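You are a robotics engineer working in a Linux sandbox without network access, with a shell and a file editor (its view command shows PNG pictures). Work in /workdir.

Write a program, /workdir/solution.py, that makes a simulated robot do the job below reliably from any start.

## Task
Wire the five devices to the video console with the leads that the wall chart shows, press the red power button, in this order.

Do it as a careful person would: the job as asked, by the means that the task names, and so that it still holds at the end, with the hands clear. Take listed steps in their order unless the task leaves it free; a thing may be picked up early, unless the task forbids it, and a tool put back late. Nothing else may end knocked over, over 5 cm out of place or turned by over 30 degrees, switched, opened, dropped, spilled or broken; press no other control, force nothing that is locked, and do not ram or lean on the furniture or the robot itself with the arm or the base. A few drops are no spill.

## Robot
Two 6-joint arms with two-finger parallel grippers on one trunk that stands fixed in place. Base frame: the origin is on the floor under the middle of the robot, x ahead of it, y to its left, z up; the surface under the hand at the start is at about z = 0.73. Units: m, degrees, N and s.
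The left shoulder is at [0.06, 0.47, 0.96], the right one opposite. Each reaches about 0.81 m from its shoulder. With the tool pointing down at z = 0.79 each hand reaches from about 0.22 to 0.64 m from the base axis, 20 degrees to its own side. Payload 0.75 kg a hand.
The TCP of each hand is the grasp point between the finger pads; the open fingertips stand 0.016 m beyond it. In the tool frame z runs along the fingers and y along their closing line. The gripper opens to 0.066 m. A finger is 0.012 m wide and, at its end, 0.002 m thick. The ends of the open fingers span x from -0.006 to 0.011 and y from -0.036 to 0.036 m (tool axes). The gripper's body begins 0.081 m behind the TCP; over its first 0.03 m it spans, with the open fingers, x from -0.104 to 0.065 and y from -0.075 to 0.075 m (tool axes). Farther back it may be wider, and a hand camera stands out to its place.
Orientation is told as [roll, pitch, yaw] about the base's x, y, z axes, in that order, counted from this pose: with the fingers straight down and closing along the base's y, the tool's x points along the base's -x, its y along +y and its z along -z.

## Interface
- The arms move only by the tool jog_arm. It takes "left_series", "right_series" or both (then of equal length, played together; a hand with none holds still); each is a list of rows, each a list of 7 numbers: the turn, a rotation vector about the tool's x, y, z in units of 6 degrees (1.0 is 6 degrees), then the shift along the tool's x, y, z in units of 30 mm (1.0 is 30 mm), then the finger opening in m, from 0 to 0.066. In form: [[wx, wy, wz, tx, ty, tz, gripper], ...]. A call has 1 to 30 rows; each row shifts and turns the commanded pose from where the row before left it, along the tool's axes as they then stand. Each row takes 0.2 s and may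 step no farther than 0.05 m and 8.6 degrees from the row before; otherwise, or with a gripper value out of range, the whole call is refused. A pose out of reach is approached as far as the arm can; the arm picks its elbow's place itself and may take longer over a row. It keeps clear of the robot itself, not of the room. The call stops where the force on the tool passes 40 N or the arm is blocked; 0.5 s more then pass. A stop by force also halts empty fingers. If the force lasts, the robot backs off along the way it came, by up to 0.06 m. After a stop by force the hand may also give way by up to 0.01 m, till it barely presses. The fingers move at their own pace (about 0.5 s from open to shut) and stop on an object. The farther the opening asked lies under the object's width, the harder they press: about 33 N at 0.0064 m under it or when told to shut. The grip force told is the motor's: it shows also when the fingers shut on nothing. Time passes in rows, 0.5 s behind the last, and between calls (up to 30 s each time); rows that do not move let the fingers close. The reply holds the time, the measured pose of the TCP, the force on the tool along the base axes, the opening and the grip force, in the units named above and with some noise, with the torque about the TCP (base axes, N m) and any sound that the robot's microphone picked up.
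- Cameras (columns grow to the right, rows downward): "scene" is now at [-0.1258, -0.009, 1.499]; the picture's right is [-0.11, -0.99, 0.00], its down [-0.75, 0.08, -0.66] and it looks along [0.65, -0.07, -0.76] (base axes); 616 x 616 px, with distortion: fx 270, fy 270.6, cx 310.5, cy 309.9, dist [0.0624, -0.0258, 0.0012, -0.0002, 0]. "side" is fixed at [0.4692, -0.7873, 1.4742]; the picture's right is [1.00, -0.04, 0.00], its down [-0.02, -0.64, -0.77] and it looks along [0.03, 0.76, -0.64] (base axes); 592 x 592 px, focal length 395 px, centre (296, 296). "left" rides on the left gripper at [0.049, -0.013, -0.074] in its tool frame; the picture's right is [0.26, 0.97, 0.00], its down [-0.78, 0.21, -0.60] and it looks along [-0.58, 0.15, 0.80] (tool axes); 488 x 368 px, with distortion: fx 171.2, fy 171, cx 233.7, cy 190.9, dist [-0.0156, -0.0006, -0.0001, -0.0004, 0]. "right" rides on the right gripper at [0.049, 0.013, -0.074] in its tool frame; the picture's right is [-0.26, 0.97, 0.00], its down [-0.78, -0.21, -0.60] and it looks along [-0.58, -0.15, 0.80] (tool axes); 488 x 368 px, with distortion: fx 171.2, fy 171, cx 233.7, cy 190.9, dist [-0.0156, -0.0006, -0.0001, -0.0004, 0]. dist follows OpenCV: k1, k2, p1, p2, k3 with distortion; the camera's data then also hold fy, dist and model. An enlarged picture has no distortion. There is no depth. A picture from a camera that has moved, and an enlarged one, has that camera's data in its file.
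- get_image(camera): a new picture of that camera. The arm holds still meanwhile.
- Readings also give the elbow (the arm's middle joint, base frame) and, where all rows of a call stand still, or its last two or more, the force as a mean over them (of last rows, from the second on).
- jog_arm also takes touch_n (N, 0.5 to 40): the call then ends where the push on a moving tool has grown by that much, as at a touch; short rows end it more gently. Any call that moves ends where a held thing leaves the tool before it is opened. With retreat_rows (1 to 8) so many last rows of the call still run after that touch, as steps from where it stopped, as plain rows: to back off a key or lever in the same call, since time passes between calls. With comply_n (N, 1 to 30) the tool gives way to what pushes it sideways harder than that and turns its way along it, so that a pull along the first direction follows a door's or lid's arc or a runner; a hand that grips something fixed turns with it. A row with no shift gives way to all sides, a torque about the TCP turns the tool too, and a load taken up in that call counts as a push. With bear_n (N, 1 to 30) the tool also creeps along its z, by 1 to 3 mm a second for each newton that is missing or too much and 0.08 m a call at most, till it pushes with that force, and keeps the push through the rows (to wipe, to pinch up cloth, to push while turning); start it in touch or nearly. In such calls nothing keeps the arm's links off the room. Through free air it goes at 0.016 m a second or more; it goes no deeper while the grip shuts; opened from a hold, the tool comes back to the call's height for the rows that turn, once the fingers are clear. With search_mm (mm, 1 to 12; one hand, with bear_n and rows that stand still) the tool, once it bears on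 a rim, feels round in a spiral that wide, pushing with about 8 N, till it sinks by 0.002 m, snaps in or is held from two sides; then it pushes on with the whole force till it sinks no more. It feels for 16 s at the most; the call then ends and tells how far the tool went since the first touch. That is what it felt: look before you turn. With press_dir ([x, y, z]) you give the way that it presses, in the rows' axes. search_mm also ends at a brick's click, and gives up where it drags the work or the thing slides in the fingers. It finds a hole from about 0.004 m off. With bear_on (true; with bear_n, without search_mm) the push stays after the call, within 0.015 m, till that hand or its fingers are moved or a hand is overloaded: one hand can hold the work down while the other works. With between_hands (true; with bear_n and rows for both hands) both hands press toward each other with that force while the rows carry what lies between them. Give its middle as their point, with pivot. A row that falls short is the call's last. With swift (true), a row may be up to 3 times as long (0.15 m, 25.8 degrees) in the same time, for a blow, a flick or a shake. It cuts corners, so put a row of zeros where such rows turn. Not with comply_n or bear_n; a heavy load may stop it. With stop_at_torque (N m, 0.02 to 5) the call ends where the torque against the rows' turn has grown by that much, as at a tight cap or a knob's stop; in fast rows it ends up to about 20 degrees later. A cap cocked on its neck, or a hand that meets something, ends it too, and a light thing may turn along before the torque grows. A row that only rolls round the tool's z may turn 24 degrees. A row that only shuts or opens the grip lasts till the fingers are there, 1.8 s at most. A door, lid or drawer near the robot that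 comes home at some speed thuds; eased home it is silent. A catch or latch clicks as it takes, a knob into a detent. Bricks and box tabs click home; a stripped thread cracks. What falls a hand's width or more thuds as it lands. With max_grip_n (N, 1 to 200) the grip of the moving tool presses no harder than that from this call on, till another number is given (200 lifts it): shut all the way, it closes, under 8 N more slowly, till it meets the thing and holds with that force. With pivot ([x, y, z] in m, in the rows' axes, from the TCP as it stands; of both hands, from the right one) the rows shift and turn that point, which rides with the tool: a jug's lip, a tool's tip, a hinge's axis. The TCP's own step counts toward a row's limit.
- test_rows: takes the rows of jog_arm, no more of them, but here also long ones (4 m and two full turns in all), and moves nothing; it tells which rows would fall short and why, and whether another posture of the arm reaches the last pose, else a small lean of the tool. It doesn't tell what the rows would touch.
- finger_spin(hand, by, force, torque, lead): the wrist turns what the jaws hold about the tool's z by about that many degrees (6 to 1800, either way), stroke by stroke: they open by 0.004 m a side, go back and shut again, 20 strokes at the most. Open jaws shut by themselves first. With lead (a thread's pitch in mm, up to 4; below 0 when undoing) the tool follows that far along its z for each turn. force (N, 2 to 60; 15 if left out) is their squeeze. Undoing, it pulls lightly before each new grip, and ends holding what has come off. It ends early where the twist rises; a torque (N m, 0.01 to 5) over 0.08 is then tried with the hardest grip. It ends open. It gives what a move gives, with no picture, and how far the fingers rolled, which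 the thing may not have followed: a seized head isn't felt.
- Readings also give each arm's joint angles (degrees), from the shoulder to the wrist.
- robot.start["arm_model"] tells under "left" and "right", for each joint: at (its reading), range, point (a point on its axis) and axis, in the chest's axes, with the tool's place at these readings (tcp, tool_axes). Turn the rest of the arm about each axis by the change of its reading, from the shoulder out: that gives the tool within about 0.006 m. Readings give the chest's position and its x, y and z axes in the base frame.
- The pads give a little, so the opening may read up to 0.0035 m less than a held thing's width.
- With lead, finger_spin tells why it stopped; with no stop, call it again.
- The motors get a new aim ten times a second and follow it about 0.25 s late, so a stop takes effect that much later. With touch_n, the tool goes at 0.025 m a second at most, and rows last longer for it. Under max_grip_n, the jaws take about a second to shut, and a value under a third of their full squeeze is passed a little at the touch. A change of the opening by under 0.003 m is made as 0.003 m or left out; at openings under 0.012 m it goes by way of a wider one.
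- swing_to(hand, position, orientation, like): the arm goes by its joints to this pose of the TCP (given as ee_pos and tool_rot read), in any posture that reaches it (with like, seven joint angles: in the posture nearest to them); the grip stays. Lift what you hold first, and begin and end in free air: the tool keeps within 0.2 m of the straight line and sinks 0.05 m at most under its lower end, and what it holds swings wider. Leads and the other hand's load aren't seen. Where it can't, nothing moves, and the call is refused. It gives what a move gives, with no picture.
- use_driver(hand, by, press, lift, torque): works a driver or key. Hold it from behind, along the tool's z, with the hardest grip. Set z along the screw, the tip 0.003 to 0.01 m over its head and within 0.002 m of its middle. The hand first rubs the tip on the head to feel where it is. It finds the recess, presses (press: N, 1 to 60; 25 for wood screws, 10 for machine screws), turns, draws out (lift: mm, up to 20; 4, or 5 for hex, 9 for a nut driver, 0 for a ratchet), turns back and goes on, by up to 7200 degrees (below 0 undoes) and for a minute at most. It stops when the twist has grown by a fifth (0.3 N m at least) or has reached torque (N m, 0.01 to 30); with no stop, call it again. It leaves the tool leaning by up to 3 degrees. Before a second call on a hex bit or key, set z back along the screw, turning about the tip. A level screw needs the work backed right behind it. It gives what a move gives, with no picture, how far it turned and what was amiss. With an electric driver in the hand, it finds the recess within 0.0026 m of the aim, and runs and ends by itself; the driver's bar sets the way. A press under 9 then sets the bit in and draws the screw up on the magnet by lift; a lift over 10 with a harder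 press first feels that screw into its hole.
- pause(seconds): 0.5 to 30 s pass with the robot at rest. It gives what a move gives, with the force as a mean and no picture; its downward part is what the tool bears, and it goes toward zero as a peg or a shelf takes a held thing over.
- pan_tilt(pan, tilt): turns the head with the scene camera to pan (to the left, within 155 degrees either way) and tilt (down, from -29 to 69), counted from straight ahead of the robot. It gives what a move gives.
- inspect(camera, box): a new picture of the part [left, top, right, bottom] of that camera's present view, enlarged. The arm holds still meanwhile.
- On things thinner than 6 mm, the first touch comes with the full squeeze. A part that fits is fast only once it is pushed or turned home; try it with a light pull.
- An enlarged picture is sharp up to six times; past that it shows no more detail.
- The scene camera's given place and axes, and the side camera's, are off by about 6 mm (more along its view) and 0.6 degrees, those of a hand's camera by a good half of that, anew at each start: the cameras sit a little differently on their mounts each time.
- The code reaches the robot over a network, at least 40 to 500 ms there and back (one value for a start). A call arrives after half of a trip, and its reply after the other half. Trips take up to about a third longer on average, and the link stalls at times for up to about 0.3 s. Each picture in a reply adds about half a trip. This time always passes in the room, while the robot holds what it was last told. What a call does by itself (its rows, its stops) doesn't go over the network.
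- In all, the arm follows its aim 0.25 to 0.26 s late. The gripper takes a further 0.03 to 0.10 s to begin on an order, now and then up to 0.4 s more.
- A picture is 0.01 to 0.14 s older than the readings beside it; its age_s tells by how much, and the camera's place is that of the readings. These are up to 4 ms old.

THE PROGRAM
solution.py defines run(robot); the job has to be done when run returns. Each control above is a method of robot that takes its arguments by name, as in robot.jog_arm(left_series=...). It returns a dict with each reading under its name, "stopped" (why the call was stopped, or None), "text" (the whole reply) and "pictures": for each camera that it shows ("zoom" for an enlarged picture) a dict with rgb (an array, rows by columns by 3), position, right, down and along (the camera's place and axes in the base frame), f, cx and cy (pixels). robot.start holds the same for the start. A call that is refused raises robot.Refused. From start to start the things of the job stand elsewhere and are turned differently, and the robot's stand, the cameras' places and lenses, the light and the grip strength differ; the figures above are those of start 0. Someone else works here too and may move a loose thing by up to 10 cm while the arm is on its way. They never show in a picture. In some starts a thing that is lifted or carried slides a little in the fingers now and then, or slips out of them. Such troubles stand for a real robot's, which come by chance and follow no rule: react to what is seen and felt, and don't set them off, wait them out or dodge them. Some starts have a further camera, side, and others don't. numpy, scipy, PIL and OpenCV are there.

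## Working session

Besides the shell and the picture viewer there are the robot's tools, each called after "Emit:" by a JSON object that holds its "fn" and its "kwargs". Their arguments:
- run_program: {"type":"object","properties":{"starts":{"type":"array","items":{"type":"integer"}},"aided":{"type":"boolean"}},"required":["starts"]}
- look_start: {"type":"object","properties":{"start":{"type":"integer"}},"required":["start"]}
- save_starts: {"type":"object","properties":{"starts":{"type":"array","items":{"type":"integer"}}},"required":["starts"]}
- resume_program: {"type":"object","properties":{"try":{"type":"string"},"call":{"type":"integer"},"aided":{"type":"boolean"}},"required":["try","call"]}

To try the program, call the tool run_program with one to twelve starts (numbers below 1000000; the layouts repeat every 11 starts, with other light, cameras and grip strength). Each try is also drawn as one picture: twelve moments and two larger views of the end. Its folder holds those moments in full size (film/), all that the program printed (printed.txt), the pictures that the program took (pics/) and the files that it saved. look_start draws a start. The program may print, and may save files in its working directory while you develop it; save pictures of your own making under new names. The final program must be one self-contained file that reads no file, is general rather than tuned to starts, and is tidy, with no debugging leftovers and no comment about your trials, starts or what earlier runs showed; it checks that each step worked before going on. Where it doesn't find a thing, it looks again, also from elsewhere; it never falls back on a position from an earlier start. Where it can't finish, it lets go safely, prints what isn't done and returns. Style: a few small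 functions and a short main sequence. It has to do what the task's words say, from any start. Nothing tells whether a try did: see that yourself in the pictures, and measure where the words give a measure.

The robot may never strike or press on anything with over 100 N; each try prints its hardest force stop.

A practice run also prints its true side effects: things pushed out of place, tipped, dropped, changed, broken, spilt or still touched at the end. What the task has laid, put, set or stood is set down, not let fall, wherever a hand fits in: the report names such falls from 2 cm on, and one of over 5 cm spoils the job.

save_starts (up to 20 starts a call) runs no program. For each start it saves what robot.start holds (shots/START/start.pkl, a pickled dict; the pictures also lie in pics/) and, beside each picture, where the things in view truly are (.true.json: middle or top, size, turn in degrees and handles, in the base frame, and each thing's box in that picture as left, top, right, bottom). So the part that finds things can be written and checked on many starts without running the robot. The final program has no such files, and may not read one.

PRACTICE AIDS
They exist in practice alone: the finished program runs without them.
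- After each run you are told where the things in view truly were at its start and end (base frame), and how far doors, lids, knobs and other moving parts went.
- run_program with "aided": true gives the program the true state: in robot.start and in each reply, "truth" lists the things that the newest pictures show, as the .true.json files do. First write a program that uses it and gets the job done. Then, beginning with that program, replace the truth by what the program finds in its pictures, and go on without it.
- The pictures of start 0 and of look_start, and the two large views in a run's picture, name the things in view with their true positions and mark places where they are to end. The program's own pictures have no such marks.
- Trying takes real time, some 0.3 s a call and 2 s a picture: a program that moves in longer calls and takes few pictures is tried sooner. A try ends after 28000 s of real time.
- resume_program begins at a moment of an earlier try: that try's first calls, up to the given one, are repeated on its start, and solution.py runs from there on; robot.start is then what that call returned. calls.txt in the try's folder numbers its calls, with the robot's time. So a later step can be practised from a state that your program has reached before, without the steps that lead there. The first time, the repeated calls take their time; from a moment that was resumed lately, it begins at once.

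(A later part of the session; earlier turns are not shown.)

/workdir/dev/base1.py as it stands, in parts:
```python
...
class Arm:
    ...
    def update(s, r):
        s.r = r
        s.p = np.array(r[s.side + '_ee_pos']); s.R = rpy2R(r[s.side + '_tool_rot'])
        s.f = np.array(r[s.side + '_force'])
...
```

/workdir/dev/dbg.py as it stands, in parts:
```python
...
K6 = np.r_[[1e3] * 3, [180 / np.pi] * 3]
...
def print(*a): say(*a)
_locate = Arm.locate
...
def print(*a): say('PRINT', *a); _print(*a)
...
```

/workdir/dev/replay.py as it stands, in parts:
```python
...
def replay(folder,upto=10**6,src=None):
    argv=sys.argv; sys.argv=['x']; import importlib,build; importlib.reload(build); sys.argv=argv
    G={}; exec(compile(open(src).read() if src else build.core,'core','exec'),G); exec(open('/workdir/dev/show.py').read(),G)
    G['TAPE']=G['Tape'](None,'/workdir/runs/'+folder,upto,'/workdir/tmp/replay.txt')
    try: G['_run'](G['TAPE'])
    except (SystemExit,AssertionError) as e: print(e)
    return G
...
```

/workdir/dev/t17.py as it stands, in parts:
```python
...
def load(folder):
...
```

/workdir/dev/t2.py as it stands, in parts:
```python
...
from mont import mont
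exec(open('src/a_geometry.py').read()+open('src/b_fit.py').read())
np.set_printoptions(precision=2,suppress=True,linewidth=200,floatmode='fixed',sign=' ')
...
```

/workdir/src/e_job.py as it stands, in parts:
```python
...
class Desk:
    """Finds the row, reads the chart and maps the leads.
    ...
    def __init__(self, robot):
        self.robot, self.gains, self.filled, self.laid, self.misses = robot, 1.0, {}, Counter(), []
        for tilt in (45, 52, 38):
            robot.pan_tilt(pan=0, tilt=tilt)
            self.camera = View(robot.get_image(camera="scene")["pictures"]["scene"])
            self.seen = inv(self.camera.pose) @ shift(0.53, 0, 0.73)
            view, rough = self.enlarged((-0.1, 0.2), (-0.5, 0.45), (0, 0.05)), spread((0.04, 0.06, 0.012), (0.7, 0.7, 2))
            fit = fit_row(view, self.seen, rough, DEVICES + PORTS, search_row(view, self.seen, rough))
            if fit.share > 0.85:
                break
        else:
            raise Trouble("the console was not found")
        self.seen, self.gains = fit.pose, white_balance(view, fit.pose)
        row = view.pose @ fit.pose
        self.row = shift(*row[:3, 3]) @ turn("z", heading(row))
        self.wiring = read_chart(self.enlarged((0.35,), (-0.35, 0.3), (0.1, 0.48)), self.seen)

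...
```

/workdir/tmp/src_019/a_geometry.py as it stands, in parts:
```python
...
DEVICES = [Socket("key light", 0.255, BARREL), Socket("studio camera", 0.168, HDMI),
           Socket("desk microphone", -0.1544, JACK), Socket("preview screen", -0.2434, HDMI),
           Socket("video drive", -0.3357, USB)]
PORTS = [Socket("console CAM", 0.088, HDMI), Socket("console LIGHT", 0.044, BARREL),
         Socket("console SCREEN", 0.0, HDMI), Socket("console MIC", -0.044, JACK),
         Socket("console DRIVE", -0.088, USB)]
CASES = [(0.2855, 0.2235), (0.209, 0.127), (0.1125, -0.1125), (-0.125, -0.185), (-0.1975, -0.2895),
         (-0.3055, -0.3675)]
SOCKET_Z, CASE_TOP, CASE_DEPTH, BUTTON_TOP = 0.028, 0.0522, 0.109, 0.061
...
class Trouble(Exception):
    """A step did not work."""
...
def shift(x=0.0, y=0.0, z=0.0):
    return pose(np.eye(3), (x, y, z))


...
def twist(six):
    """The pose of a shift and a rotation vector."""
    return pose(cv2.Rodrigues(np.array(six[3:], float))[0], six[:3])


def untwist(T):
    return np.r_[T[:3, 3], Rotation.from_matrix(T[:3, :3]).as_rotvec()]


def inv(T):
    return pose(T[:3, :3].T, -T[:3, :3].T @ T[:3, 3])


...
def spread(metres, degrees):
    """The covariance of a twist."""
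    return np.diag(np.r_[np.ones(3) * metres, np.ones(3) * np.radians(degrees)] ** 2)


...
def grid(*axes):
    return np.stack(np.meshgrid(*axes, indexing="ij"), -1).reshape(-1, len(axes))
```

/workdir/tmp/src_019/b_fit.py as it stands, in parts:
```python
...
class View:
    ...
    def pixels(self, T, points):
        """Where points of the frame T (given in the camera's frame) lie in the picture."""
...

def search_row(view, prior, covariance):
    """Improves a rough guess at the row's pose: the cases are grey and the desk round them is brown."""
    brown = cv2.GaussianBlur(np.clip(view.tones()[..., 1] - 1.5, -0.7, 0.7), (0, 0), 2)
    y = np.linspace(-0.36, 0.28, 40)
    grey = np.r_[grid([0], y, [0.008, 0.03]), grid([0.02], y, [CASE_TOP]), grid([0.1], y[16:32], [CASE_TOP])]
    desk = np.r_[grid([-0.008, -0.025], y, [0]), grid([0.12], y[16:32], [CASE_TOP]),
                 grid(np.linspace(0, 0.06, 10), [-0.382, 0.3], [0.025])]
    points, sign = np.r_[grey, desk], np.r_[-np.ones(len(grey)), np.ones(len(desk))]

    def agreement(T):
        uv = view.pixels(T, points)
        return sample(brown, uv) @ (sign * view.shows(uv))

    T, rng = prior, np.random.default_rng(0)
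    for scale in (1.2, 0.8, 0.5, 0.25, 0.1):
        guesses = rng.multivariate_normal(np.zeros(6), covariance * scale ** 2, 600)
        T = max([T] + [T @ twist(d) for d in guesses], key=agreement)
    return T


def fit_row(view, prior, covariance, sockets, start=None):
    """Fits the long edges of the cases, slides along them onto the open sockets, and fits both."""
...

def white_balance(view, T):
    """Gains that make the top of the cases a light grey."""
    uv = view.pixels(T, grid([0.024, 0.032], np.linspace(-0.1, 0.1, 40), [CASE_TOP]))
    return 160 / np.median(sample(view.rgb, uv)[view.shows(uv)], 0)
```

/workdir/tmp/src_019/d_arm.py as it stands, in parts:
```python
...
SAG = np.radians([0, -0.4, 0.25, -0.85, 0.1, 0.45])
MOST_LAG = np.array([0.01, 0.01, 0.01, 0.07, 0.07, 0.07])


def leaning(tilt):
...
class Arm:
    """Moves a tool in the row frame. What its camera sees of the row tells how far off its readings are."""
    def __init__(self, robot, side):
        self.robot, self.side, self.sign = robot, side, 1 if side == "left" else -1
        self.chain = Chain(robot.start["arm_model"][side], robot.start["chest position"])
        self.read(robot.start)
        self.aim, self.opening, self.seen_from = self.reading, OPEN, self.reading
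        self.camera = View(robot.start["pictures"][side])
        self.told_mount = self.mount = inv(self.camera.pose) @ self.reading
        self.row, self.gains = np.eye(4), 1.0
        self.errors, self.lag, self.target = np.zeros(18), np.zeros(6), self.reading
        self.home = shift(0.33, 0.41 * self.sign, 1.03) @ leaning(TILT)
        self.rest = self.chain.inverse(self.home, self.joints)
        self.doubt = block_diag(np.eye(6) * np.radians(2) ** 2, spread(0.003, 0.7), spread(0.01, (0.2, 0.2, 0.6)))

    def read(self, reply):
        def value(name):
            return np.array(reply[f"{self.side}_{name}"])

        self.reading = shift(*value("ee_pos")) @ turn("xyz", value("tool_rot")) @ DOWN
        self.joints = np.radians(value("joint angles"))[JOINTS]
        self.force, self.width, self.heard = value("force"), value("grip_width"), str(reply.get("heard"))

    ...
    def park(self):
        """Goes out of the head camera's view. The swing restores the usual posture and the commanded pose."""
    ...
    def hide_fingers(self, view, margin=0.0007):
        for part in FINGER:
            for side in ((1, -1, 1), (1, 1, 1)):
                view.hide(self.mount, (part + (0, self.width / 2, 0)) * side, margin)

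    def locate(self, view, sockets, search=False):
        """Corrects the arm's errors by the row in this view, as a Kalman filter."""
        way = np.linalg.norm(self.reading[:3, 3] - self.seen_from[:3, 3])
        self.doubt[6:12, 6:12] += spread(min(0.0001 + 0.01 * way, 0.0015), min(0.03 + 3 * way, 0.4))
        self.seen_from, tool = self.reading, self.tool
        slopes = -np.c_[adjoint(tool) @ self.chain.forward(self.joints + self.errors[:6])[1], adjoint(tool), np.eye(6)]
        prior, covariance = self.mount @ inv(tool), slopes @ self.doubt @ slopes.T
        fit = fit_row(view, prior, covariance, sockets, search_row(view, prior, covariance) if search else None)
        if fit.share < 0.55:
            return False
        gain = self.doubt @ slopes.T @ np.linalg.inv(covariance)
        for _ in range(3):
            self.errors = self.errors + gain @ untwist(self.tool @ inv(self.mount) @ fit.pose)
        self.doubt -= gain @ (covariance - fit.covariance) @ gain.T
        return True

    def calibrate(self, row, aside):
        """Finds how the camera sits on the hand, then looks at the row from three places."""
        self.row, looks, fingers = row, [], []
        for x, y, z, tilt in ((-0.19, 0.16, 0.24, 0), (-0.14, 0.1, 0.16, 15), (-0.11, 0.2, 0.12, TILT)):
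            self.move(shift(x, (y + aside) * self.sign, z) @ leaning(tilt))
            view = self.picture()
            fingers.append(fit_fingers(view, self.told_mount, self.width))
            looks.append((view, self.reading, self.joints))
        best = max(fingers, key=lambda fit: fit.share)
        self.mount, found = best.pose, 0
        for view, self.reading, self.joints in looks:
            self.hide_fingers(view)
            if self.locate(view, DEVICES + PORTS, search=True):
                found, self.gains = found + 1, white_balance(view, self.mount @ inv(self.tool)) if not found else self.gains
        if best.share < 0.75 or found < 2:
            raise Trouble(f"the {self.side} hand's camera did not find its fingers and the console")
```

```bash
cd /workdir && cat dev/dbg.py dev/show.py dev/sm.py; ls runs; python3 dev/sm.py 019 37 18 11 | head -120
```

```text
# ======================= development only =======================
import pickle as _pk, os as _os, sys as _sys, json as _js, traceback as _tb, copy as _cp
np.set_printoptions(precision=2, suppress=True, linewidth=220, floatmode='fixed', sign=' ')
K6 = np.r_[[1e3] * 3, [180 / np.pi] * 3]
def tw(T): return untwist(T) * K6
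class Tape:
    def __init__(s, robot, folder=None, upto=0, logname='log.txt'):
        s.robot, s.calls, s.upto, s.old, s.log = robot, [], upto, None, open(logname, 'w')
        if folder:
            s.old = _pk.load(open(folder + '/tape.pkl', 'rb')); s.start = s.old['start']; s.upto = min(upto, len(s.old['calls']))
        else: s.start = robot.start
        s.counts = {}; s.folder = folder; s.Refused = robot.Refused if robot else KeyError
    def __getattr__(s, name):
        def call(**kw):
            n = len(s.calls)
            if n < s.upto:
                nm, okw, r, src = s.old['calls'][n]; src = src or s.folder
                assert nm == name, f'tape diverged at call {n + 1}: {nm} vs {name}'
                s.calls.append((nm, okw, r, src))
                if isinstance(r, str): raise s.Refused(r)
                r = _cp.deepcopy(r)
                for cam, p in r['pictures'].items():
                    files = sorted((f for f in _os.listdir(src + '/pics') if f.endswith('.png')), key=lambda f: int(f.split('_')[0]))
                    total = _pk.load(open(src + '/tape.pkl', 'rb'))['calls'] if src not in s.counts else None
                    if total: s.counts[src] = [i for i, c in enumerate(total) if c[3] is None and not isinstance(c[2], str) and c[2]['pictures']]
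                    p['rgb'] = cv2.imread(f'{src}/pics/' + files[s.counts[src].index(n) - len(s.counts[src])])[:, :, ::-1].copy()
                return r
            if s.robot is None: raise SystemExit('tape ended')
            try: r = getattr(s.robot, name)(**kw)
            except s.Refused as e:
                s.calls.append((name, kw, str(e), None)); raise
            t = dict(r); t['pictures'] = {c: dict({k: v for k, v in p.items() if k != 'rgb'}, file=f'{n + 2:03d}_{c}.png') for c, p in r['pictures'].items()}
            s.calls.append((name, kw, t, None))
            if r.get('stopped'): say('   STOP', r['stopped'][:150])
            for l in r['text'].split('\n'):
                if any(w in l for w in ('sound', 'click', 'thud', 'heard', 'microphone')): say('   HEARD', l[:150])
            return r
        return call
    def save(s): _pk.dump(dict(start=s.start, calls=s.calls), open('tape.pkl', 'wb')); s.log.flush()
TAPE = None; FITS = []
def say(*a):
    TAPE.log.write(f'[{len(TAPE.calls)}] ' + ' '.join(str(round(float(x), 4)) if isinstance(x, (float, np.floating)) else str(x) for x in a) + '\n'); TAPE.log.flush()
_print = print
def print(*a): say(*a)
_locate = Arm.locate
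def locate(self, view, sockets, search=False):
    before = self.tool; ok = _locate(self, view, sockets, search); f = FITS[-1][4]
    say('  locate', self.side[0], ok, (self.tool[:3, 3] * 1e3).round().astype(int), 'moved', (self.tool[:3, 3] - before[:3, 3]) * 1e3, tw(self.tool @ inv(before))[3:], 'share', round(f.share, 2))
    return ok
Arm.locate = locate
_fit_edges = fit_edges
def fit_edges(view, planes, edges_at, prior, covariance, reaches, start=None):
    f = _fit_edges(view, planes, edges_at, prior, covariance, reaches, start)
    if TAPE.robot is not None: del FITS[:]
    v = _cp.copy(view); v.hidden = view.hidden.copy()
    FITS.append((len(TAPE.calls), v, planes, edges_at(f.pose), f, _sys._getframe(1).f_code.co_name, prior))
    return f
_run = run
def run(robot):
    global TAPE
    TAPE = Tape(robot, *RESUME)
    try: _run(TAPE)
    except Exception: _print(_tb.format_exc()[-1500:]); say(_tb.format_exc())
    finally: TAPE.save()
_jog = Arm.jog
def jog(self, aims, *a, **k):
    r = _jog(self, aims, *a, **k)
    if VERBOSE: say('    jog', self.side[0], self.tool[:3, 3] * 1e3, tw(self.tool @ inv(leaning(TILT)))[3:], 'F', self.force, 'lead', (self.aim[:3, 3] - self.reading[:3, 3]) * 1e3, 'w', round(float(self.width) * 1e3, 1))
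    return r
Arm.jog = jog
VERBOSE = False
def note(tag, arm, colour, plug):
    r = TAPE.calls[-1][2]; t = [x for x in r.get('truth') or [] if x.get('name') == colour + ' plug']
    if t:
        mid = apply(plug, (t[0]['size'][2] / 2 - 0.038, 0, 0)); m = [apply(inv(arm.row), x['centre']) for x in t]; k = int(np.argmin([np.linalg.norm(p - mid) for p in m]))
        say('   truth', tag, 'est', mid * 1e3, 'true', m[k] * 1e3, 'est-true', (mid - m[k]) * 1e3, 'base', np.array(t[k]['centre']) * 1e3)


trace = say
def print(*a): say('PRINT', *a); _print(*a)
_lap = look_at_plug
def look_at_plug(arm, colour, kind, plug, *a):
    found, share = _lap(arm, colour, kind, plug, *a)
    say('  plug', tw(inv(plug) @ found), round(float(share), 2), 'w', round(float(arm.width) * 1e3, 1)); note('', arm, colour, arm.tool @ found)
    return found, share
_grip = Arm.grip
def grip(self, opening):
    f, z = self.force, self.tool[2, 3]; _grip(self, opening)
    if opening == 0: say('  shut', round(float(self.width) * 1e3, 1), 'z', round(z * 1e3, 1), f, np.degrees(self.joints).round().astype(int))
Arm.grip = grip
_survey = Desk.survey
def survey(self):
    m = _survey(self); cv2.imwrite(f'map{len(TAPE.calls):03d}.jpg' if TAPE.robot else '/workdir/tmp/map.jpg', np.clip(m.rgb[::-1, ::-1, ::-1] * 1.2, 0, 255).astype(np.uint8)); return m
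Desk.survey = survey
def show(view,T,E,planes,k=2,reach=3,im=None):
    if im is None:
        im=np.clip(255*(np.clip(view.rgb,0,255)/255)**.7,0,255).astype(np.uint8)[:,:,::-1].copy()
        im=cv2.resize(im,None,fx=k,fy=k,interpolation=cv2.INTER_CUBIC)
        cs,_=cv2.findContours(cv2.resize(view.hidden,None,fx=k,fy=k,interpolation=cv2.INTER_NEAREST),1,1); cv2.drawContours(im,cs,-1,(255,200,0),1)
    q,n,w,seen=find_edges(view,T,E,planes,reach); uv=view.pixels(T,E[:,:3]); r=((q-uv)*n).sum(1)
    for i in range(len(E)):
        if abs(uv[i]).max()>3000: continue
        col=(0,255,0) if w[i]>.3 and abs(r[i])<1.2 else (0,0,255) if w[i]>.3 else (255,0,255) if seen[i] else (255,0,0)
        cv2.circle(im,tuple(((uv[i]+.5)*k*16-8).astype(int)),14,col,-1,cv2.LINE_AA,4)
    return im
# compact summary of runs: sm.py 013 [start ...]
import sys,glob,re,os
def summary(f):
    print('##',f.split('/')[-1]); out=None; lines=[]
    for l in open(f+'/log.txt'):
        m=re.match(r'\[(\d+)\] *(.*)',l)
        if not m:
            if l.strip() and ('Error' in l or 'Trouble' in l): lines.append('   '+l.strip()[:150])
            continue
        n,t=m.groups(); nums=lambda s:[float(x) for x in re.findall(r'-?\d+\.?\d*',s)]
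        if t.startswith('cost'): cost=float(t.split()[1])
        if t.startswith('plan '): plan=t[5:]
        if t.startswith('=====') and '-p' in sys.argv: lines.append(f'      plan {cost:.1f} {plan}')
        if t.startswith('====='):
            w=t.split(); v=nums(t[t.index('['):]); side=re.search(r'(left|right) \[',t).group(1)[0]
            lines.append(f"{n:>3} {w[1][0]}{'c' if w[2]=='console' else 'd'} {side} ({v[0]:.0f},{v[1]:.0f},{v[2]:.0f}) b{v[3]*1e3:.0f} t{-v[4]:.0f}"+('' if w[-1]=='True' else ' relay')+(f' way{v[5]}' if v[5]>0.02 else ''))
        elif t.startswith('tug'): lines.append(f'{n} !{t}')
        elif not lines: continue
        elif t.startswith('plug'):
            v=nums(t); lines[-1]+=f" s{v[6]:.2f}"[0:2]+f"{v[6]*100:.0f}"+(f"[{' '.join(f'{x:.0f}' for x in v[:6])}]" if max(map(abs,v[:3]))>3.5 or max(map(abs,v[3:6]))>6 else '')
        elif t.startswith('shut'): lines[-1]+=f" w{nums(t)[0]:.1f}"
        elif t.startswith('near'): lines[-1]+=' |'; last=None
        elif t.startswith('push'): v=nums(t); lines[-1]=re.sub(r'\|[^| ]*$','',lines[-1])+f"|{v[0]:.0f}N:{v[1]:.0f}"
        elif t.startswith('HEARD'): lines[-1]+=' '+(re.findall(r'snap|click|thud|crack',t) or [t[:50]])[0].upper()
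        elif t.startswith('stopover'): lines[-1]+=' ->'+str([int(x) for x in nums(t)]).replace(' ','')
        elif t.startswith(('STOP','PRINT')): lines[-1]+=' !'+t.replace('A step went wrong: ','')[5:75].strip()
        elif t.startswith('locate') and 'False' in t: lines[-1]+=' noloc'
        elif t.startswith('sure?'): lines.append(f'{n} !{t}')
        elif t.startswith('depths'): lines.append(f'{n} !{t}')
        elif t.startswith('depth'): lines[-1]+=f' depth{nums(t)[0]:.1f}'
        elif t.startswith('home?'):
            v=nums(t)
            if 'home' not in lines[-1][:9]: lines.append(f'{n} home!')
            lines[-1]+=f' {v[0]:.1f}/{v[5]:.0f}/{v[6]*100:.0f}'
        elif t.startswith('lamp'): lines[-1]+=' '+t
        elif t.startswith('button'): lines.append(f'{n} button')
        elif t.startswith('press'): v=nums(t); lines[-1]+=f" {v[0]:.0f}N:{v[3]:.1f}"
    return lines
if __name__=='__main__':
    short='-s' in sys.argv; a=[x for x in sys.argv[1:] if x[0]!='-']
    for f in sorted(glob.glob(f'/workdir/runs/{a[0]}_start*'),key=lambda f:int(f.split('start')[-1])):
        if len(a)>1 and f.split('start')[-1] not in a[1:]: continue
        L=summary(f)
        for l in L:
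            if not short or re.search(r'!|way|least|\|.*\||\[.*\].*w\d|noloc|Error|Trouble|THUD',l) or 'button' not in l and 'SNAP' not in l and 'relay' not in l: print(l)
        print('   errands',sum(bool(re.match(r' *\d+ [rygbw][cd] ',l)) for l in L),'snaps',sum(l.count('SNAP') for l in L),'pressed' if any('button' in l for l in L) else 'NO BUTTON')
002_start0
003_start0
004_start0
005_start0
005_start3
005_start6
006_start0
007_start0
007_start1
007_start10
007_start2
007_start3
007_start4
007_start5
007_start6
007_start7
007_start8
007_start9
008_start0
009_start0
010_start0
011_start0
012_start0
013_start0
013_start2
013_start7
014_start0
014_start2
014_start7
014_start8
015_start12
015_start14
015_start15
015_start16
015_start17
015_start20
015_start21
016_start23
016_start26
017_start23
018_start23
019_start11
019_start18
019_start34
019_start37
## 019_start11
 28 bc r (-112,-275,20) b16 t17 relay s100 w19.0 ->[-90,-299,0]
 48 yc r (-65,-74,25) b16 t30 relay s99 w10.6 ->[-75,-29,0]
 68 gd l (-39,72,31) b16 t30 relay s96 w10.6 ->[-90,-86,-36]
 88 wd r (-92,-196,26) b16 t30 relay s99 w15.0 ->[-90,-263,-24]
108 wc r (-126,-133,26) b16 t30 relay s100 w14.9 ->[-90,-182,12]
128 gc l (-75,134,31) b16 t30 relay s99 w10.3 ->[-90,57,36]
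148 rc l (-30,234,15) b16 t30 s100 w18.8 s97 |20N:6 SNAP|24N:10
179 gd r (-92,-82,-28) b16 t30 s95 w10.6 s75 |20N:13 SNAP|24N:17
210 rd l (-48,306,26) b16 t30 s100 w18.9 s89 |15N:6 SNAP|20N:10
240 gc r (-84,55,33) b16 t30 s99 w10.6 s76 |20N:12 SNAP|24N:16
271 yd l (-96,2,20) b16 t30 s100 w10.4 s77 |20N:9 SNAP|24N:11
302 wc r (-87,-184,9) b16 t30 s100 w14.9 s65 |15N:5 SNAP|20N:10
332 yc l (-82,-27,-46) b16 t30 s97 w10.6 s73 |15N:5 SNAP|20N:11
362 bc r (-88,-300,2) b16 t30 s88 w18.8 s88 |15N:5 SNAP|20N:10
393 bd r (-90,-339,-62) b16 t30 s100 w18.9 s90 |15N:5 SNAP|20N:10
423 wd r (-79,-265,-30) b16 t30 s99 w14.9 s74 |15N:7 SNAP|20N:10
453 !depths r0.1 r-0.1 y-0.1 y-0.3 g1.1 g1.3 b1.1 b1.1 w-0.7 w-0.4
454 button w0.0 0N:0.9 CLICK 4N:2.3 lamp 100 !The five devices are wired and the console is on.
   errands 16 snaps 10 pressed
## 019_start18
 28 yc r (-47,-102,10) b16 t30 relay s98 w10.7 ->[-90,-78,0]
 48 gd l (-46,65,26) b16 t30 relay s83 w10.5 ->[-90,-4,-36]
 68 gc l (-80,125,16) b16 t30 relay s99 w10.7 ->[-105,22,0]
 88 rc l (-106,196,-15) b16 t30 s100 w18.9 s93 |15N:6 SNAP|20N:10
118 rd l (-82,273,24) b16 t30 s100 w18.9 s95 |15N:6 SNAP|20N:9
148 yd l (-59,-31,10) b16 t30 relay s94 w10.3 ->[-90,137,36]
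168 yc l (-80,-82,-17) b16 t30 s96 w10.5 s79 |10N:6 SNAP|15N:11
197 yd l (-87,138,24) b16 t30 s98 w10.7 s83 |10N:6 SNAP|15N:9
226 wc r (-133,-115,25) b16 t30 s100[-5 3 2 0 -0 1] w14.9 s67 |15N:5 SNAP|20N:10
256 gd l (-89,1,-6) b37 t30 relay s96 w5.3 ->[-90,-50,-12]
276 gd r (-88,-49,-10) b16 t30 s90 w10.3 s83 |15N:11 SNAP|20N:16
306 gc l (-92,32,23) b16 t30 s85 w10.7 s71 |15N:11 SNAP|20N:16
336 bc r (-145,-270,30) b16 t17 relay s100 w19.1 ->[-90,2,36]
356 bd r (-97,-345,-52) b16 t30 s100 w18.9 s90 |15N:6 SNAP|20N:10
386 bc l (-87,4,38) b16 t30 s100 w18.9 s83 |15N:6 SNAP|20N:11
416 wd r (-77,-212,-24) b9 t30 way0.23 s100 w14.9 ->[-75,-198,-36]
436 wd r (-72,-199,-30) b16 t30 s100 w14.7 s64 |10N:5 SNAP|15N:8
465 !depths r-0.3 r-1.0 y-0.5 y-1.2 g1.0 g1.1 b0.9 b1.0 w-1.3 w-0.7
465 !sure? studio camera s97 depth-0.3
474 !depths r-0.3 r-1.0 y-0.5 y-1.1 g1.0 g1.0 b1.0 b1.1 w-1.3 w-0.7
474 !sure? video drive s96 depth-1.6 w14.9|20N:9 s99 depth-0.6
502 !depths r-0.3 r-1.0 y-0.5 y-1.2 g1.0 g1.1 b0.9 b1.0 w-0.7 w-0.7
502 !sure? key light s95 depth-0.6
511 !depths r-0.3 r-1.0 y-0.5 y-1.2 g1.0 g1.0 b1.0 b1.1 w-0.7 w-0.7
512 button w0.0 CLICK 0N:2.0 lamp 99 !The five devices are wired and the console is on.
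   errands 17 snaps 10 pressed
## 019_start37
 28 yc r (-37,-53,16) b16 t30 relay s99 w10.6 ->[-90,-29,0]
 48 wc r (-71,-140,-2) b16 t30 s99[-5 0 2 0 0 -1] w15.1 s63 |15N:4 SNAP|20N:9
 78 bc r (-61,-299,4) b16 t30 relay s82 w18.8 ->[-90,-167,24]
 98 wd r (-75,-212,-4) b16 t30 s98[-6 -1 2 0 -0 -1] w14.8 s66 |15N:6 SNAP|20N:9
128 gd l (-82,63,-14) b16 t30 relay s99 w10.6 ->[-90,-84,-36]
148 gc l (-33,131,-15) b16 t30 relay s98 w10.6 ->[-90,52,36]
168 rc l (-116,192,55) b16 t30 s100 w18.8 s95 |15N:5 SNAP|20N:9
198 bc r (-97,-164,41) b16 t26 relay s84 w18.8 ->[-90,-174,24]
218 bd r (-54,-373,-15) b16 t30 s81 w18.8 s80 |15N:6 SNAP|20N:10
248 rd l (-134,237,44) b16 t30 s100 w19.0 s91 |15N:5 SNAP|20N:8
278 gd r (-101,-79,-57) b16 t30 s79 w10.6 s90 |15N:12 SNAP|20N:16
308 !tug green console MIC left [-34.50  51.50  21.61  -5.89 -29.61 -21.98] -0.055 w2.5
324 gc l (-51,25,-48) b16 t30 relay s90 w10.6 ->[-90,-73,-12]
344 gc r (-106,-71,-50) b16 t30 s70 w10.6 s81 |20N:12 SNAP|24N:16
375 yd l (-65,11,9) b50 t30 s71[-4 -1 1 0 -1 -2] w2.5 ->[-120,56,12]
395 yc r (-82,-23,28) b16 t30 relay s97 w10.4 ->[-90,-34,-12]
415 yc r (-83,-25,23) b16 t30 relay s99 w10.4 ->[-90,-35,-12]
435 yc r (-83,-28,18) b16 t30 relay s96 w10.4 ->[-90,-37,-36]
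455 yd l (-111,58,56) b13 t26 way0.03 s91[0 2 -3 0 19 -11] w10.6 s88 |15N:7 SNAP|20N:11
485 yc l (-20,-34,-31) b22 t30 way0.48 s95[-4 -1 1 -0 -1 -0] w10.4 s71 |15N:6 SNAP|20N:11
515 bc r (-84,-175,18) b16 t30 s85 w18.8 s70 |15N:4 SNAP|20N:9
545 !depths r-0.4 r-1.0 y-0.2 y-0.2 g1.2 g1.2 b1.0 b0.9 w-0.6 w-0.8
545 !sure? studio camera s97 depth-1.0 w19.0|20N:9 s100 depth-0.2
573 !depths r-0.4 r-0.2 y-0.2 y-0.2 g1.1 g1.2 b1.0 b0.9 w-0.6 w-0.9
574 button w0.0 CLICK 0N:1.8 lamp 100 !The five devices are wired and the console is on.
   errands 20 snaps 10 pressed
```

```bash
cd /workdir && for f in runs/01[3-9]_start*; do echo "$f: $(grep locate $f/log.txt | head -6 | sed -E 's/.*locate ([lr]) (True|False).*moved \[(.*)\] \[(.*)\] share (.*)/\1 \5 (\3|\4)/' | tr -s ' ' | awk 'NR%3==1{printf "%s ", $0} NR%3!=1{printf "%s ", $2}')"; done
```

```text
runs/013_start0: l 0.96 (-12.10 -3.52 14.98|-0.38 -0.54 -2.55) 0.92 0.98 r 0.97 (-13.00 2.82 15.05| 0.59 1.41 1.94) 0.86 0.93 
runs/013_start2: l 0.95 ( 2.57 -4.09 16.06| 0.71 0.07 -2.69) 0.84 0.92 r 0.89 ( 2.22 -13.16 18.75|-0.20 -1.88 1.94) 0.73 0.78 
runs/013_start7: l 1.0 ( 13.84 6.70 10.14| 2.73 0.90 -3.01) 0.9 0.97 r 0.96 (11.14 -4.11 16.35| 0.59 1.76 0.83) 0.9 0.94 
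runs/014_start0: l 0.98 (-12.10 -3.12 15.09|-0.37 -0.52 -2.61) 0.93 0.99 r 0.98 (-12.46 2.78 15.40| 0.63 1.50 1.97) 0.86 0.95 
runs/014_start2: l 0.96 ( 1.82 -4.04 18.99| 0.65 0.37 -2.87) 0.84 0.92 r 0.87 ( 3.06 -10.41 16.97|-0.76 -2.03 1.75) 0.82 0.84 
runs/014_start7: l 1.0 ( 13.36 6.94 10.50| 2.74 0.78 -3.10) 0.92 0.98 r 0.98 (11.23 -2.69 14.91| 0.40 1.66 0.42) 0.91 0.94 
runs/014_start8: l 0.96 (-10.52 -6.40 -1.72|-2.56 -0.65 0.97) 0.95 0.96 r 0.94 (-4.89 -3.05 -4.69| 1.13 2.22 -4.61) 0.97 0.98 
runs/015_start12: l 1.0 (-11.63 -2.83 5.61| 1.87 0.13 -5.20) 0.95 0.95 r 0.94 (-14.05 0.78 12.86| 1.36 -0.91 2.20) 0.9 0.98 
runs/015_start14: l 0.97 (-4.97 6.67 -3.55|-0.70 2.26 3.25) 0.98 0.98 r 0.9 (-7.71 6.05 -3.94| 2.38 0.67 -1.28) 0.96 0.98 
runs/015_start15: l 0.98 (-8.49 3.54 2.97|-1.81 2.89 4.20) 0.97 0.98 r 0.99 (-3.52 -1.99 -1.85|-1.74 0.71 2.59) 0.89 0.96 
runs/015_start16: l 0.98 ( 7.71 -29.00 1.49|-6.57 -0.07 2.24) 0.97 0.97 r 0.92 ( 15.59 -11.83 -3.43| 0.33 0.07 -1.92) 0.95 0.96 
runs/015_start17: l 0.99 (-10.63 -0.65 1.85|-2.33 4.16 5.65) 0.94 0.97 r 0.95 (-14.17 3.53 5.36| 3.18 0.33 -0.49) 0.96 0.99 
runs/015_start20: l 0.99 ( -0.42 -14.33 11.10|-1.89 3.57 1.85) 0.96 1.0 r 0.83 ( 3.14 -12.56 9.54|-1.19 -1.75 -1.26) 0.96 0.98 
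runs/015_start21: l 0.93 ( 4.62 -7.70 0.60|-1.55 1.35 3.01) 0.93 0.98 r 0.99 ( 5.12 -7.82 1.16|-1.46 -0.02 1.86) 0.92 0.96 
runs/016_start23: l 1.0 (-5.29 -2.00 5.55| 1.72 -0.04 -4.96) 1.0 0.99 r 0.99 (-6.10 4.87 11.23| 1.07 -1.37 2.27) 0.94 0.95 
runs/016_start26: l 0.98 ( 0.82 0.26 7.85|-2.27 1.80 3.54) 0.97 0.99 r 1.0 ( 5.82 -4.82 5.58|-1.45 0.55 2.13) 0.91 0.97 
runs/017_start23: l 1.0 (-5.29 -2.00 5.55| 1.72 -0.04 -4.96) 1.0 0.99 r 0.99 (-6.10 4.87 11.23| 1.07 -1.37 2.27) 0.94 0.95 
runs/018_start23: l 1.0 (-5.29 -2.00 5.55| 1.72 -0.04 -4.96) 1.0 0.99 r 0.99 (-6.10 4.87 11.23| 1.07 -1.37 2.27) 0.94 0.95 
runs/019_start11: l 1.0 ( 3.71 -3.64 -6.66| 0.32 -1.27 -2.72) 0.98 0.93 r 0.97 ( 1.13 5.17 -8.20| 0.30 1.01 1.14) 0.98 0.92 
runs/019_start18: l 1.0 ( 13.01 5.11 0.45| 2.92 1.12 -3.63) 1.0 0.97 r 0.98 ( 4.27 -3.68 3.69| 0.48 1.50 0.27) 0.92 0.95 
runs/019_start34: l 0.63 ( 8.60 55.68 1.60| 7.04 1.22 2.53) 0.45 0.62 r 1.0 ( 0.91 9.71 6.03| 1.44 -1.07 2.16) 0.94 0.97 
runs/019_start37: l 1.0 ( 8.34 -1.93 -0.44|-2.39 2.29 3.41) 0.98 0.97 r 0.93 (13.14 -6.65 -0.43|-1.63 1.27 2.07) 0.84 0.92 
```

```bash
cd /workdir && python3 - <<'E'
import re
p='src/b_fit.py'; s=open(p).read()
s=s.replace('''def search_row(view, prior, covariance):
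    """Improves a rough guess at the row's pose: the cases are grey and the desk round them is brown."""''','''def guess_row(view, prior, covariance, rng):
    """Improves a rough guess at the row's pose: the cases are grey and the desk round them is brown."""''')
s=s.replace('''    T, rng = prior, np.random.default_rng(0)
    for scale in (1.2, 0.8, 0.5, 0.25, 0.1):''','''    T = prior
    for scale in (1.2, 0.8, 0.5, 0.25, 0.1):''')
s=s.replace('''def white_balance(view, T):
    """Gains that make the top of the cases a light grey."""
    uv = view.pixels(T, grid([0.024, 0.032], np.linspace(-0.1, 0.1, 40), [CASE_TOP]))
''','''def search_row(view, prior, covariance):
    """Fits the bare row from one guess after another, since one case looks much like the next."""
    fits, rng = [], np.random.default_rng(0)
    while len(fits) < 8 and all(fit.share < 0.9 for fit in fits):
        fits.append(fit_row(view, prior, covariance, DEVICES + PORTS, guess_row(view, prior, covariance, rng)))
    return max(fits, key=lambda fit: fit.share)


def white_balance(view, T):
    """Gains that make the top of the cases a light grey."""
    tops = np.concatenate([np.arange(right + 0.01, left - 0.01, 0.004) for left, right in CASES])
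    uv = view.pixels(T, grid([0.024, 0.032], tops, [CASE_TOP]))
''')
open('tmp/b_new.py','w').write(s)
E
cat > dev/t20.py <<'E'
# calibration data out of tapes -> tmp/cal.pkl
import sys,glob,pickle; sys.path.insert(0,'/workdir/dev')
import importlib,numpy as np
argv=sys.argv; sys.argv=['x']; import build; sys.argv=argv
out={}
for f in sorted(glob.glob('/workdir/runs/01[4569]_start*')):
    G={}; exec(compile(build.core,'core','exec'),G)
    T=G['Tape'](None,f,10**6,'/workdir/tmp/replay.txt'); rs=[]
    for n in range(27):
        nm=T.old['calls'][n][0]; rs.append((nm,getattr(T,nm)()))
    out[f.split('/')[-1]]=(T.start,rs)
print([n for n,_ in rs])
pickle.dump(out,open('/workdir/tmp/cal.pkl','wb'))
E
python3 dev/t20.py; ls -la tmp/cal.pkl
```

```text
['jog_arm', 'swing_to', 'jog_arm', 'swing_to', 'pan_tilt', 'get_image', 'inspect', 'inspect', 'jog_arm', 'get_image', 'jog_arm', 'get_image', 'jog_arm', 'get_image', 'jog_arm', 'jog_arm', 'swing_to', 'jog_arm', 'get_image', 'jog_arm', 'get_image', 'jog_arm', 'get_image', 'jog_arm', 'jog_arm', 'swing_to', 'inspect']
-rw-r--r-- 1 agent agent 213351133 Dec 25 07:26 tmp/cal.pkl
```

```bash
cd /workdir && cp tmp/b_new.py src/b_fit.py && python3 - <<'E'
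p='src/d_arm.py'; s=open(p).read()
s=s.replace('''    def locate(self, view, sockets, search=False):
        """Corrects the arm's errors by the row in this view, as a Kalman filter."""''','''    def locate(self, view, sockets=None):
        """Corrects the arm's errors by the row in this view, as a Kalman filter. Without open sockets it searches."""''')
s=s.replace('''        fit = fit_row(view, prior, covariance, sockets, search_row(view, prior, covariance) if search else None)
        if fit.share < 0.55:
            return False
''','''        fit = search_row(view, prior, covariance) if sockets is None else fit_row(view, prior, covariance, sockets)
        if fit.share < (0.75 if sockets is None else 0.55):
            return False
''')
a=s.index("        self.mount, found = best.pose, 0")
s=s[:a]+'''        self.mount, self.errors, self.doubt, gains = best.pose, np.zeros(18), FIRST_DOUBT.copy(), []
        for view, self.reading, self.joints in looks:
            self.hide_fingers(view)
            if self.locate(view):
                gains.append(white_balance(view, self.mount @ inv(self.tool)))
        if best.share < 0.75 or len(gains) < 2:
            raise Trouble(f"the {self.side} hand's camera did not find its fingers and the console")
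        self.gains = gains[0]

'''
s=s.replace('''        self.doubt = block_diag(np.eye(6) * np.radians(2) ** 2, spread(0.003, 0.7), spread(0.01, (0.2, 0.2, 0.6)))
''','')
s=s.replace('''        self.row, self.gains = np.eye(4), 1.0
''','''        self.row, self.gains, self.doubt = np.eye(4), 1.0, FIRST_DOUBT
''')
s=s.replace('''MOST_LAG = np.array([0.01, 0.01, 0.01, 0.07, 0.07, 0.07])
''','''MOST_LAG = np.array([0.01, 0.01, 0.01, 0.07, 0.07, 0.07])
FIRST_DOUBT = block_diag(np.eye(6) * np.radians(2) ** 2, spread(0.003, 0.7), spread(0.01, (0.2, 0.2, 0.6)))
''')
open(p,'w').write(s)
p='src/e_job.py'; s=open(p).read()
s=s.replace("fit = fit_row(view, self.seen, rough, DEVICES + PORTS, search_row(view, self.seen, rough))","fit = search_row(view, self.seen, rough)")
open(p,'w').write(s)
p='dev/dbg.py'; s=open(p).read()
s=s.replace('''def locate(self, view, sockets, search=False):
    before = self.tool; ok = _locate(self, view, sockets, search); f = FITS[-1][4]
''','''_search_row = search_row
def search_row(*a):
    global LAST
    LAST = _search_row(*a); return LAST
def locate(self, view, sockets=None):
    before = self.tool; ok = _locate(self, view, sockets); f = FITS[-1][4] if sockets is not None else LAST
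''')
open(p,'w').write(s)
E
cat > dev/t21.py <<'E'
# calibration on recorded replies, with perturbed readings
import sys,glob,pickle,copy,time; sys.path.insert(0,'/workdir/dev')
import numpy as np
core=''.join(open(f).read() for f in sorted(glob.glob('/workdir/src/*.py')))
G={'trace':lambda *a:None}; exec(compile(core,'core','exec'),G); globals().update({k:v for k,v in G.items() if k[0]!='_'})
np.set_printoptions(precision=1,suppress=True,linewidth=200); K6=np.r_[[1e3]*3,[57.3]*3]
D=pickle.load(open('/workdir/tmp/cal.pkl','rb'))
class Fake:
    def __init__(s,start,rs): s.start,s.rs=start,list(rs)
    def __getattr__(s,n):
        def call(**k):
            nm,r=s.rs.pop(0); assert nm==n,(nm,n); return r
        return call
LOG=[]; fr=G['fit_row']
def fit_row2(*a):
    f=fr(*a); LOG[-1].append(round(float(f.share),2)); return f
G['fit_row']=fit_row2; sr=G['search_row']
def sr2(*a): LOG.append([]); return sr(*a)
G['search_row']=sr2
part,N=int(sys.argv[1]),int(sys.argv[2]); rng=np.random.default_rng(part)
for name in list(D)[part::2]:
    start,rs=D[name]; R=Fake(start,rs); arms=[Arm(R,s) for s in('left','right')]
    for a in arms: a.park()
    LOG.clear(); desk=Desk(R); print(name,'desk',LOG)
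    for a,k in zip(arms,(8,17)):
        for t in range(N+1):
            b=copy.copy(a); R.rs=list(rs[k:]); LOG.clear(); t0=time.time()
            d=rng.normal(0,1,6)*np.r_[.006,.008,.006,np.radians([2,2,2.5])]*(t>0)
            c=shift(-.19,.16*a.sign,.24); row=desk.row@c@twist(d)@inv(c)
            try: b.calibrate(row,0); ok='ok'
            except Trouble: ok='FAIL'
            if t==0: ref=b.tool
            e=untwist(inv(ref)@b.tool)*K6
            if t==0 or ok!='ok' or abs(e[:3]).max()>3 or sum(map(len,LOG))>4: print('  ',a.side[0],t,ok,LOG,e if t else np.round(b.gains,2).tolist(),round(time.time()-t0,1),flush=True)
E
(OMP_NUM_THREADS=1 python3 dev/t21.py 0 3 > tmp/o0.txt 2>&1 &  OMP_NUM_THREADS=1 python3 dev/t21.py 1 3 > tmp/o1.txt 2>&1; wait); cat tmp/o0.txt tmp/o1.txt | cut -c1-220
```

```text
Traceback (most recent call last):
  File "/workdir/dev/t21.py", line 23, in <module>
    for a in arms: a.park()
                   ~~~~~~^^
  File "core", line 615, in park
  File "/workdir/dev/t21.py", line 12, in call
    nm,r=s.rs.pop(0); assert nm==n,(nm,n); return r
                             ^^^^^
AssertionError: ('jog_arm', 'swing_to')
Traceback (most recent call last):
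  File "/workdir/dev/t21.py", line 23, in <module>
    for a in arms: a.park()
                   ~~~~~~^^
  File "core", line 615, in park
  File "/workdir/dev/t21.py", line 12, in call
    nm,r=s.rs.pop(0); assert nm==n,(nm,n); return r
                             ^^^^^
AssertionError: ('jog_arm', 'swing_to')
```

```bash
cd /workdir && python3 - <<'E'
import pickle
D=pickle.load(open('tmp/cal.pkl','rb'))
for k,(s,rs) in D.items(): print(k,''.join({'jog_arm':'j','swing_to':'s','pan_tilt':'p','get_image':'G','inspect':'I'}[n] for n,_ in rs))
E
```

```text
014_start0 jjpGIIjGjGjGjjjGjGjGjjIIjGI
014_start2 jjpGIIjGjGjGjjjGjGjGjjIIjGI
014_start7 jjpGIIjGjGjGjjjGjGjGjjIIjGI
014_start8 jjpGIIjGjGjGjjjGjGjGjjIIjGI
015_start12 jjpGIIjGjGjGjjjGjGjGjjIIjGI
015_start14 jjpGIIjGjGjGjjjGjGjGjjIIjGI
015_start15 jjpGIIjGjGjGjjjGjGjGjjIIjGI
015_start16 jjpGIIjGjGjGjjjGjGjGjjIIjGI
015_start17 jjpGIIjGjGjGjjjGjGjGjjIIjGI
015_start20 jjpGIIjGjGjGjjjGjGjGjjIIjGI
015_start21 jjpGIIjGjGjGjjjGjGjGjjIIjGI
016_start23 jsjspGIIjGjGjGjjsjGjGjGjjsI
016_start26 jsjspGIIjGjGjGjjsjGjGjGjjsI
019_start11 jsjspGIIjGjGjGjjsjGjGjGjjsI
019_start18 jsjspGIIjGjGjGjjsjGjGjGjjsI
019_start34 jsjspGIIjGjGjGjjsjGjGjGjjsI
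019_start37 jsjspGIIjGjGjGjjsjGjGjGjjsI
```

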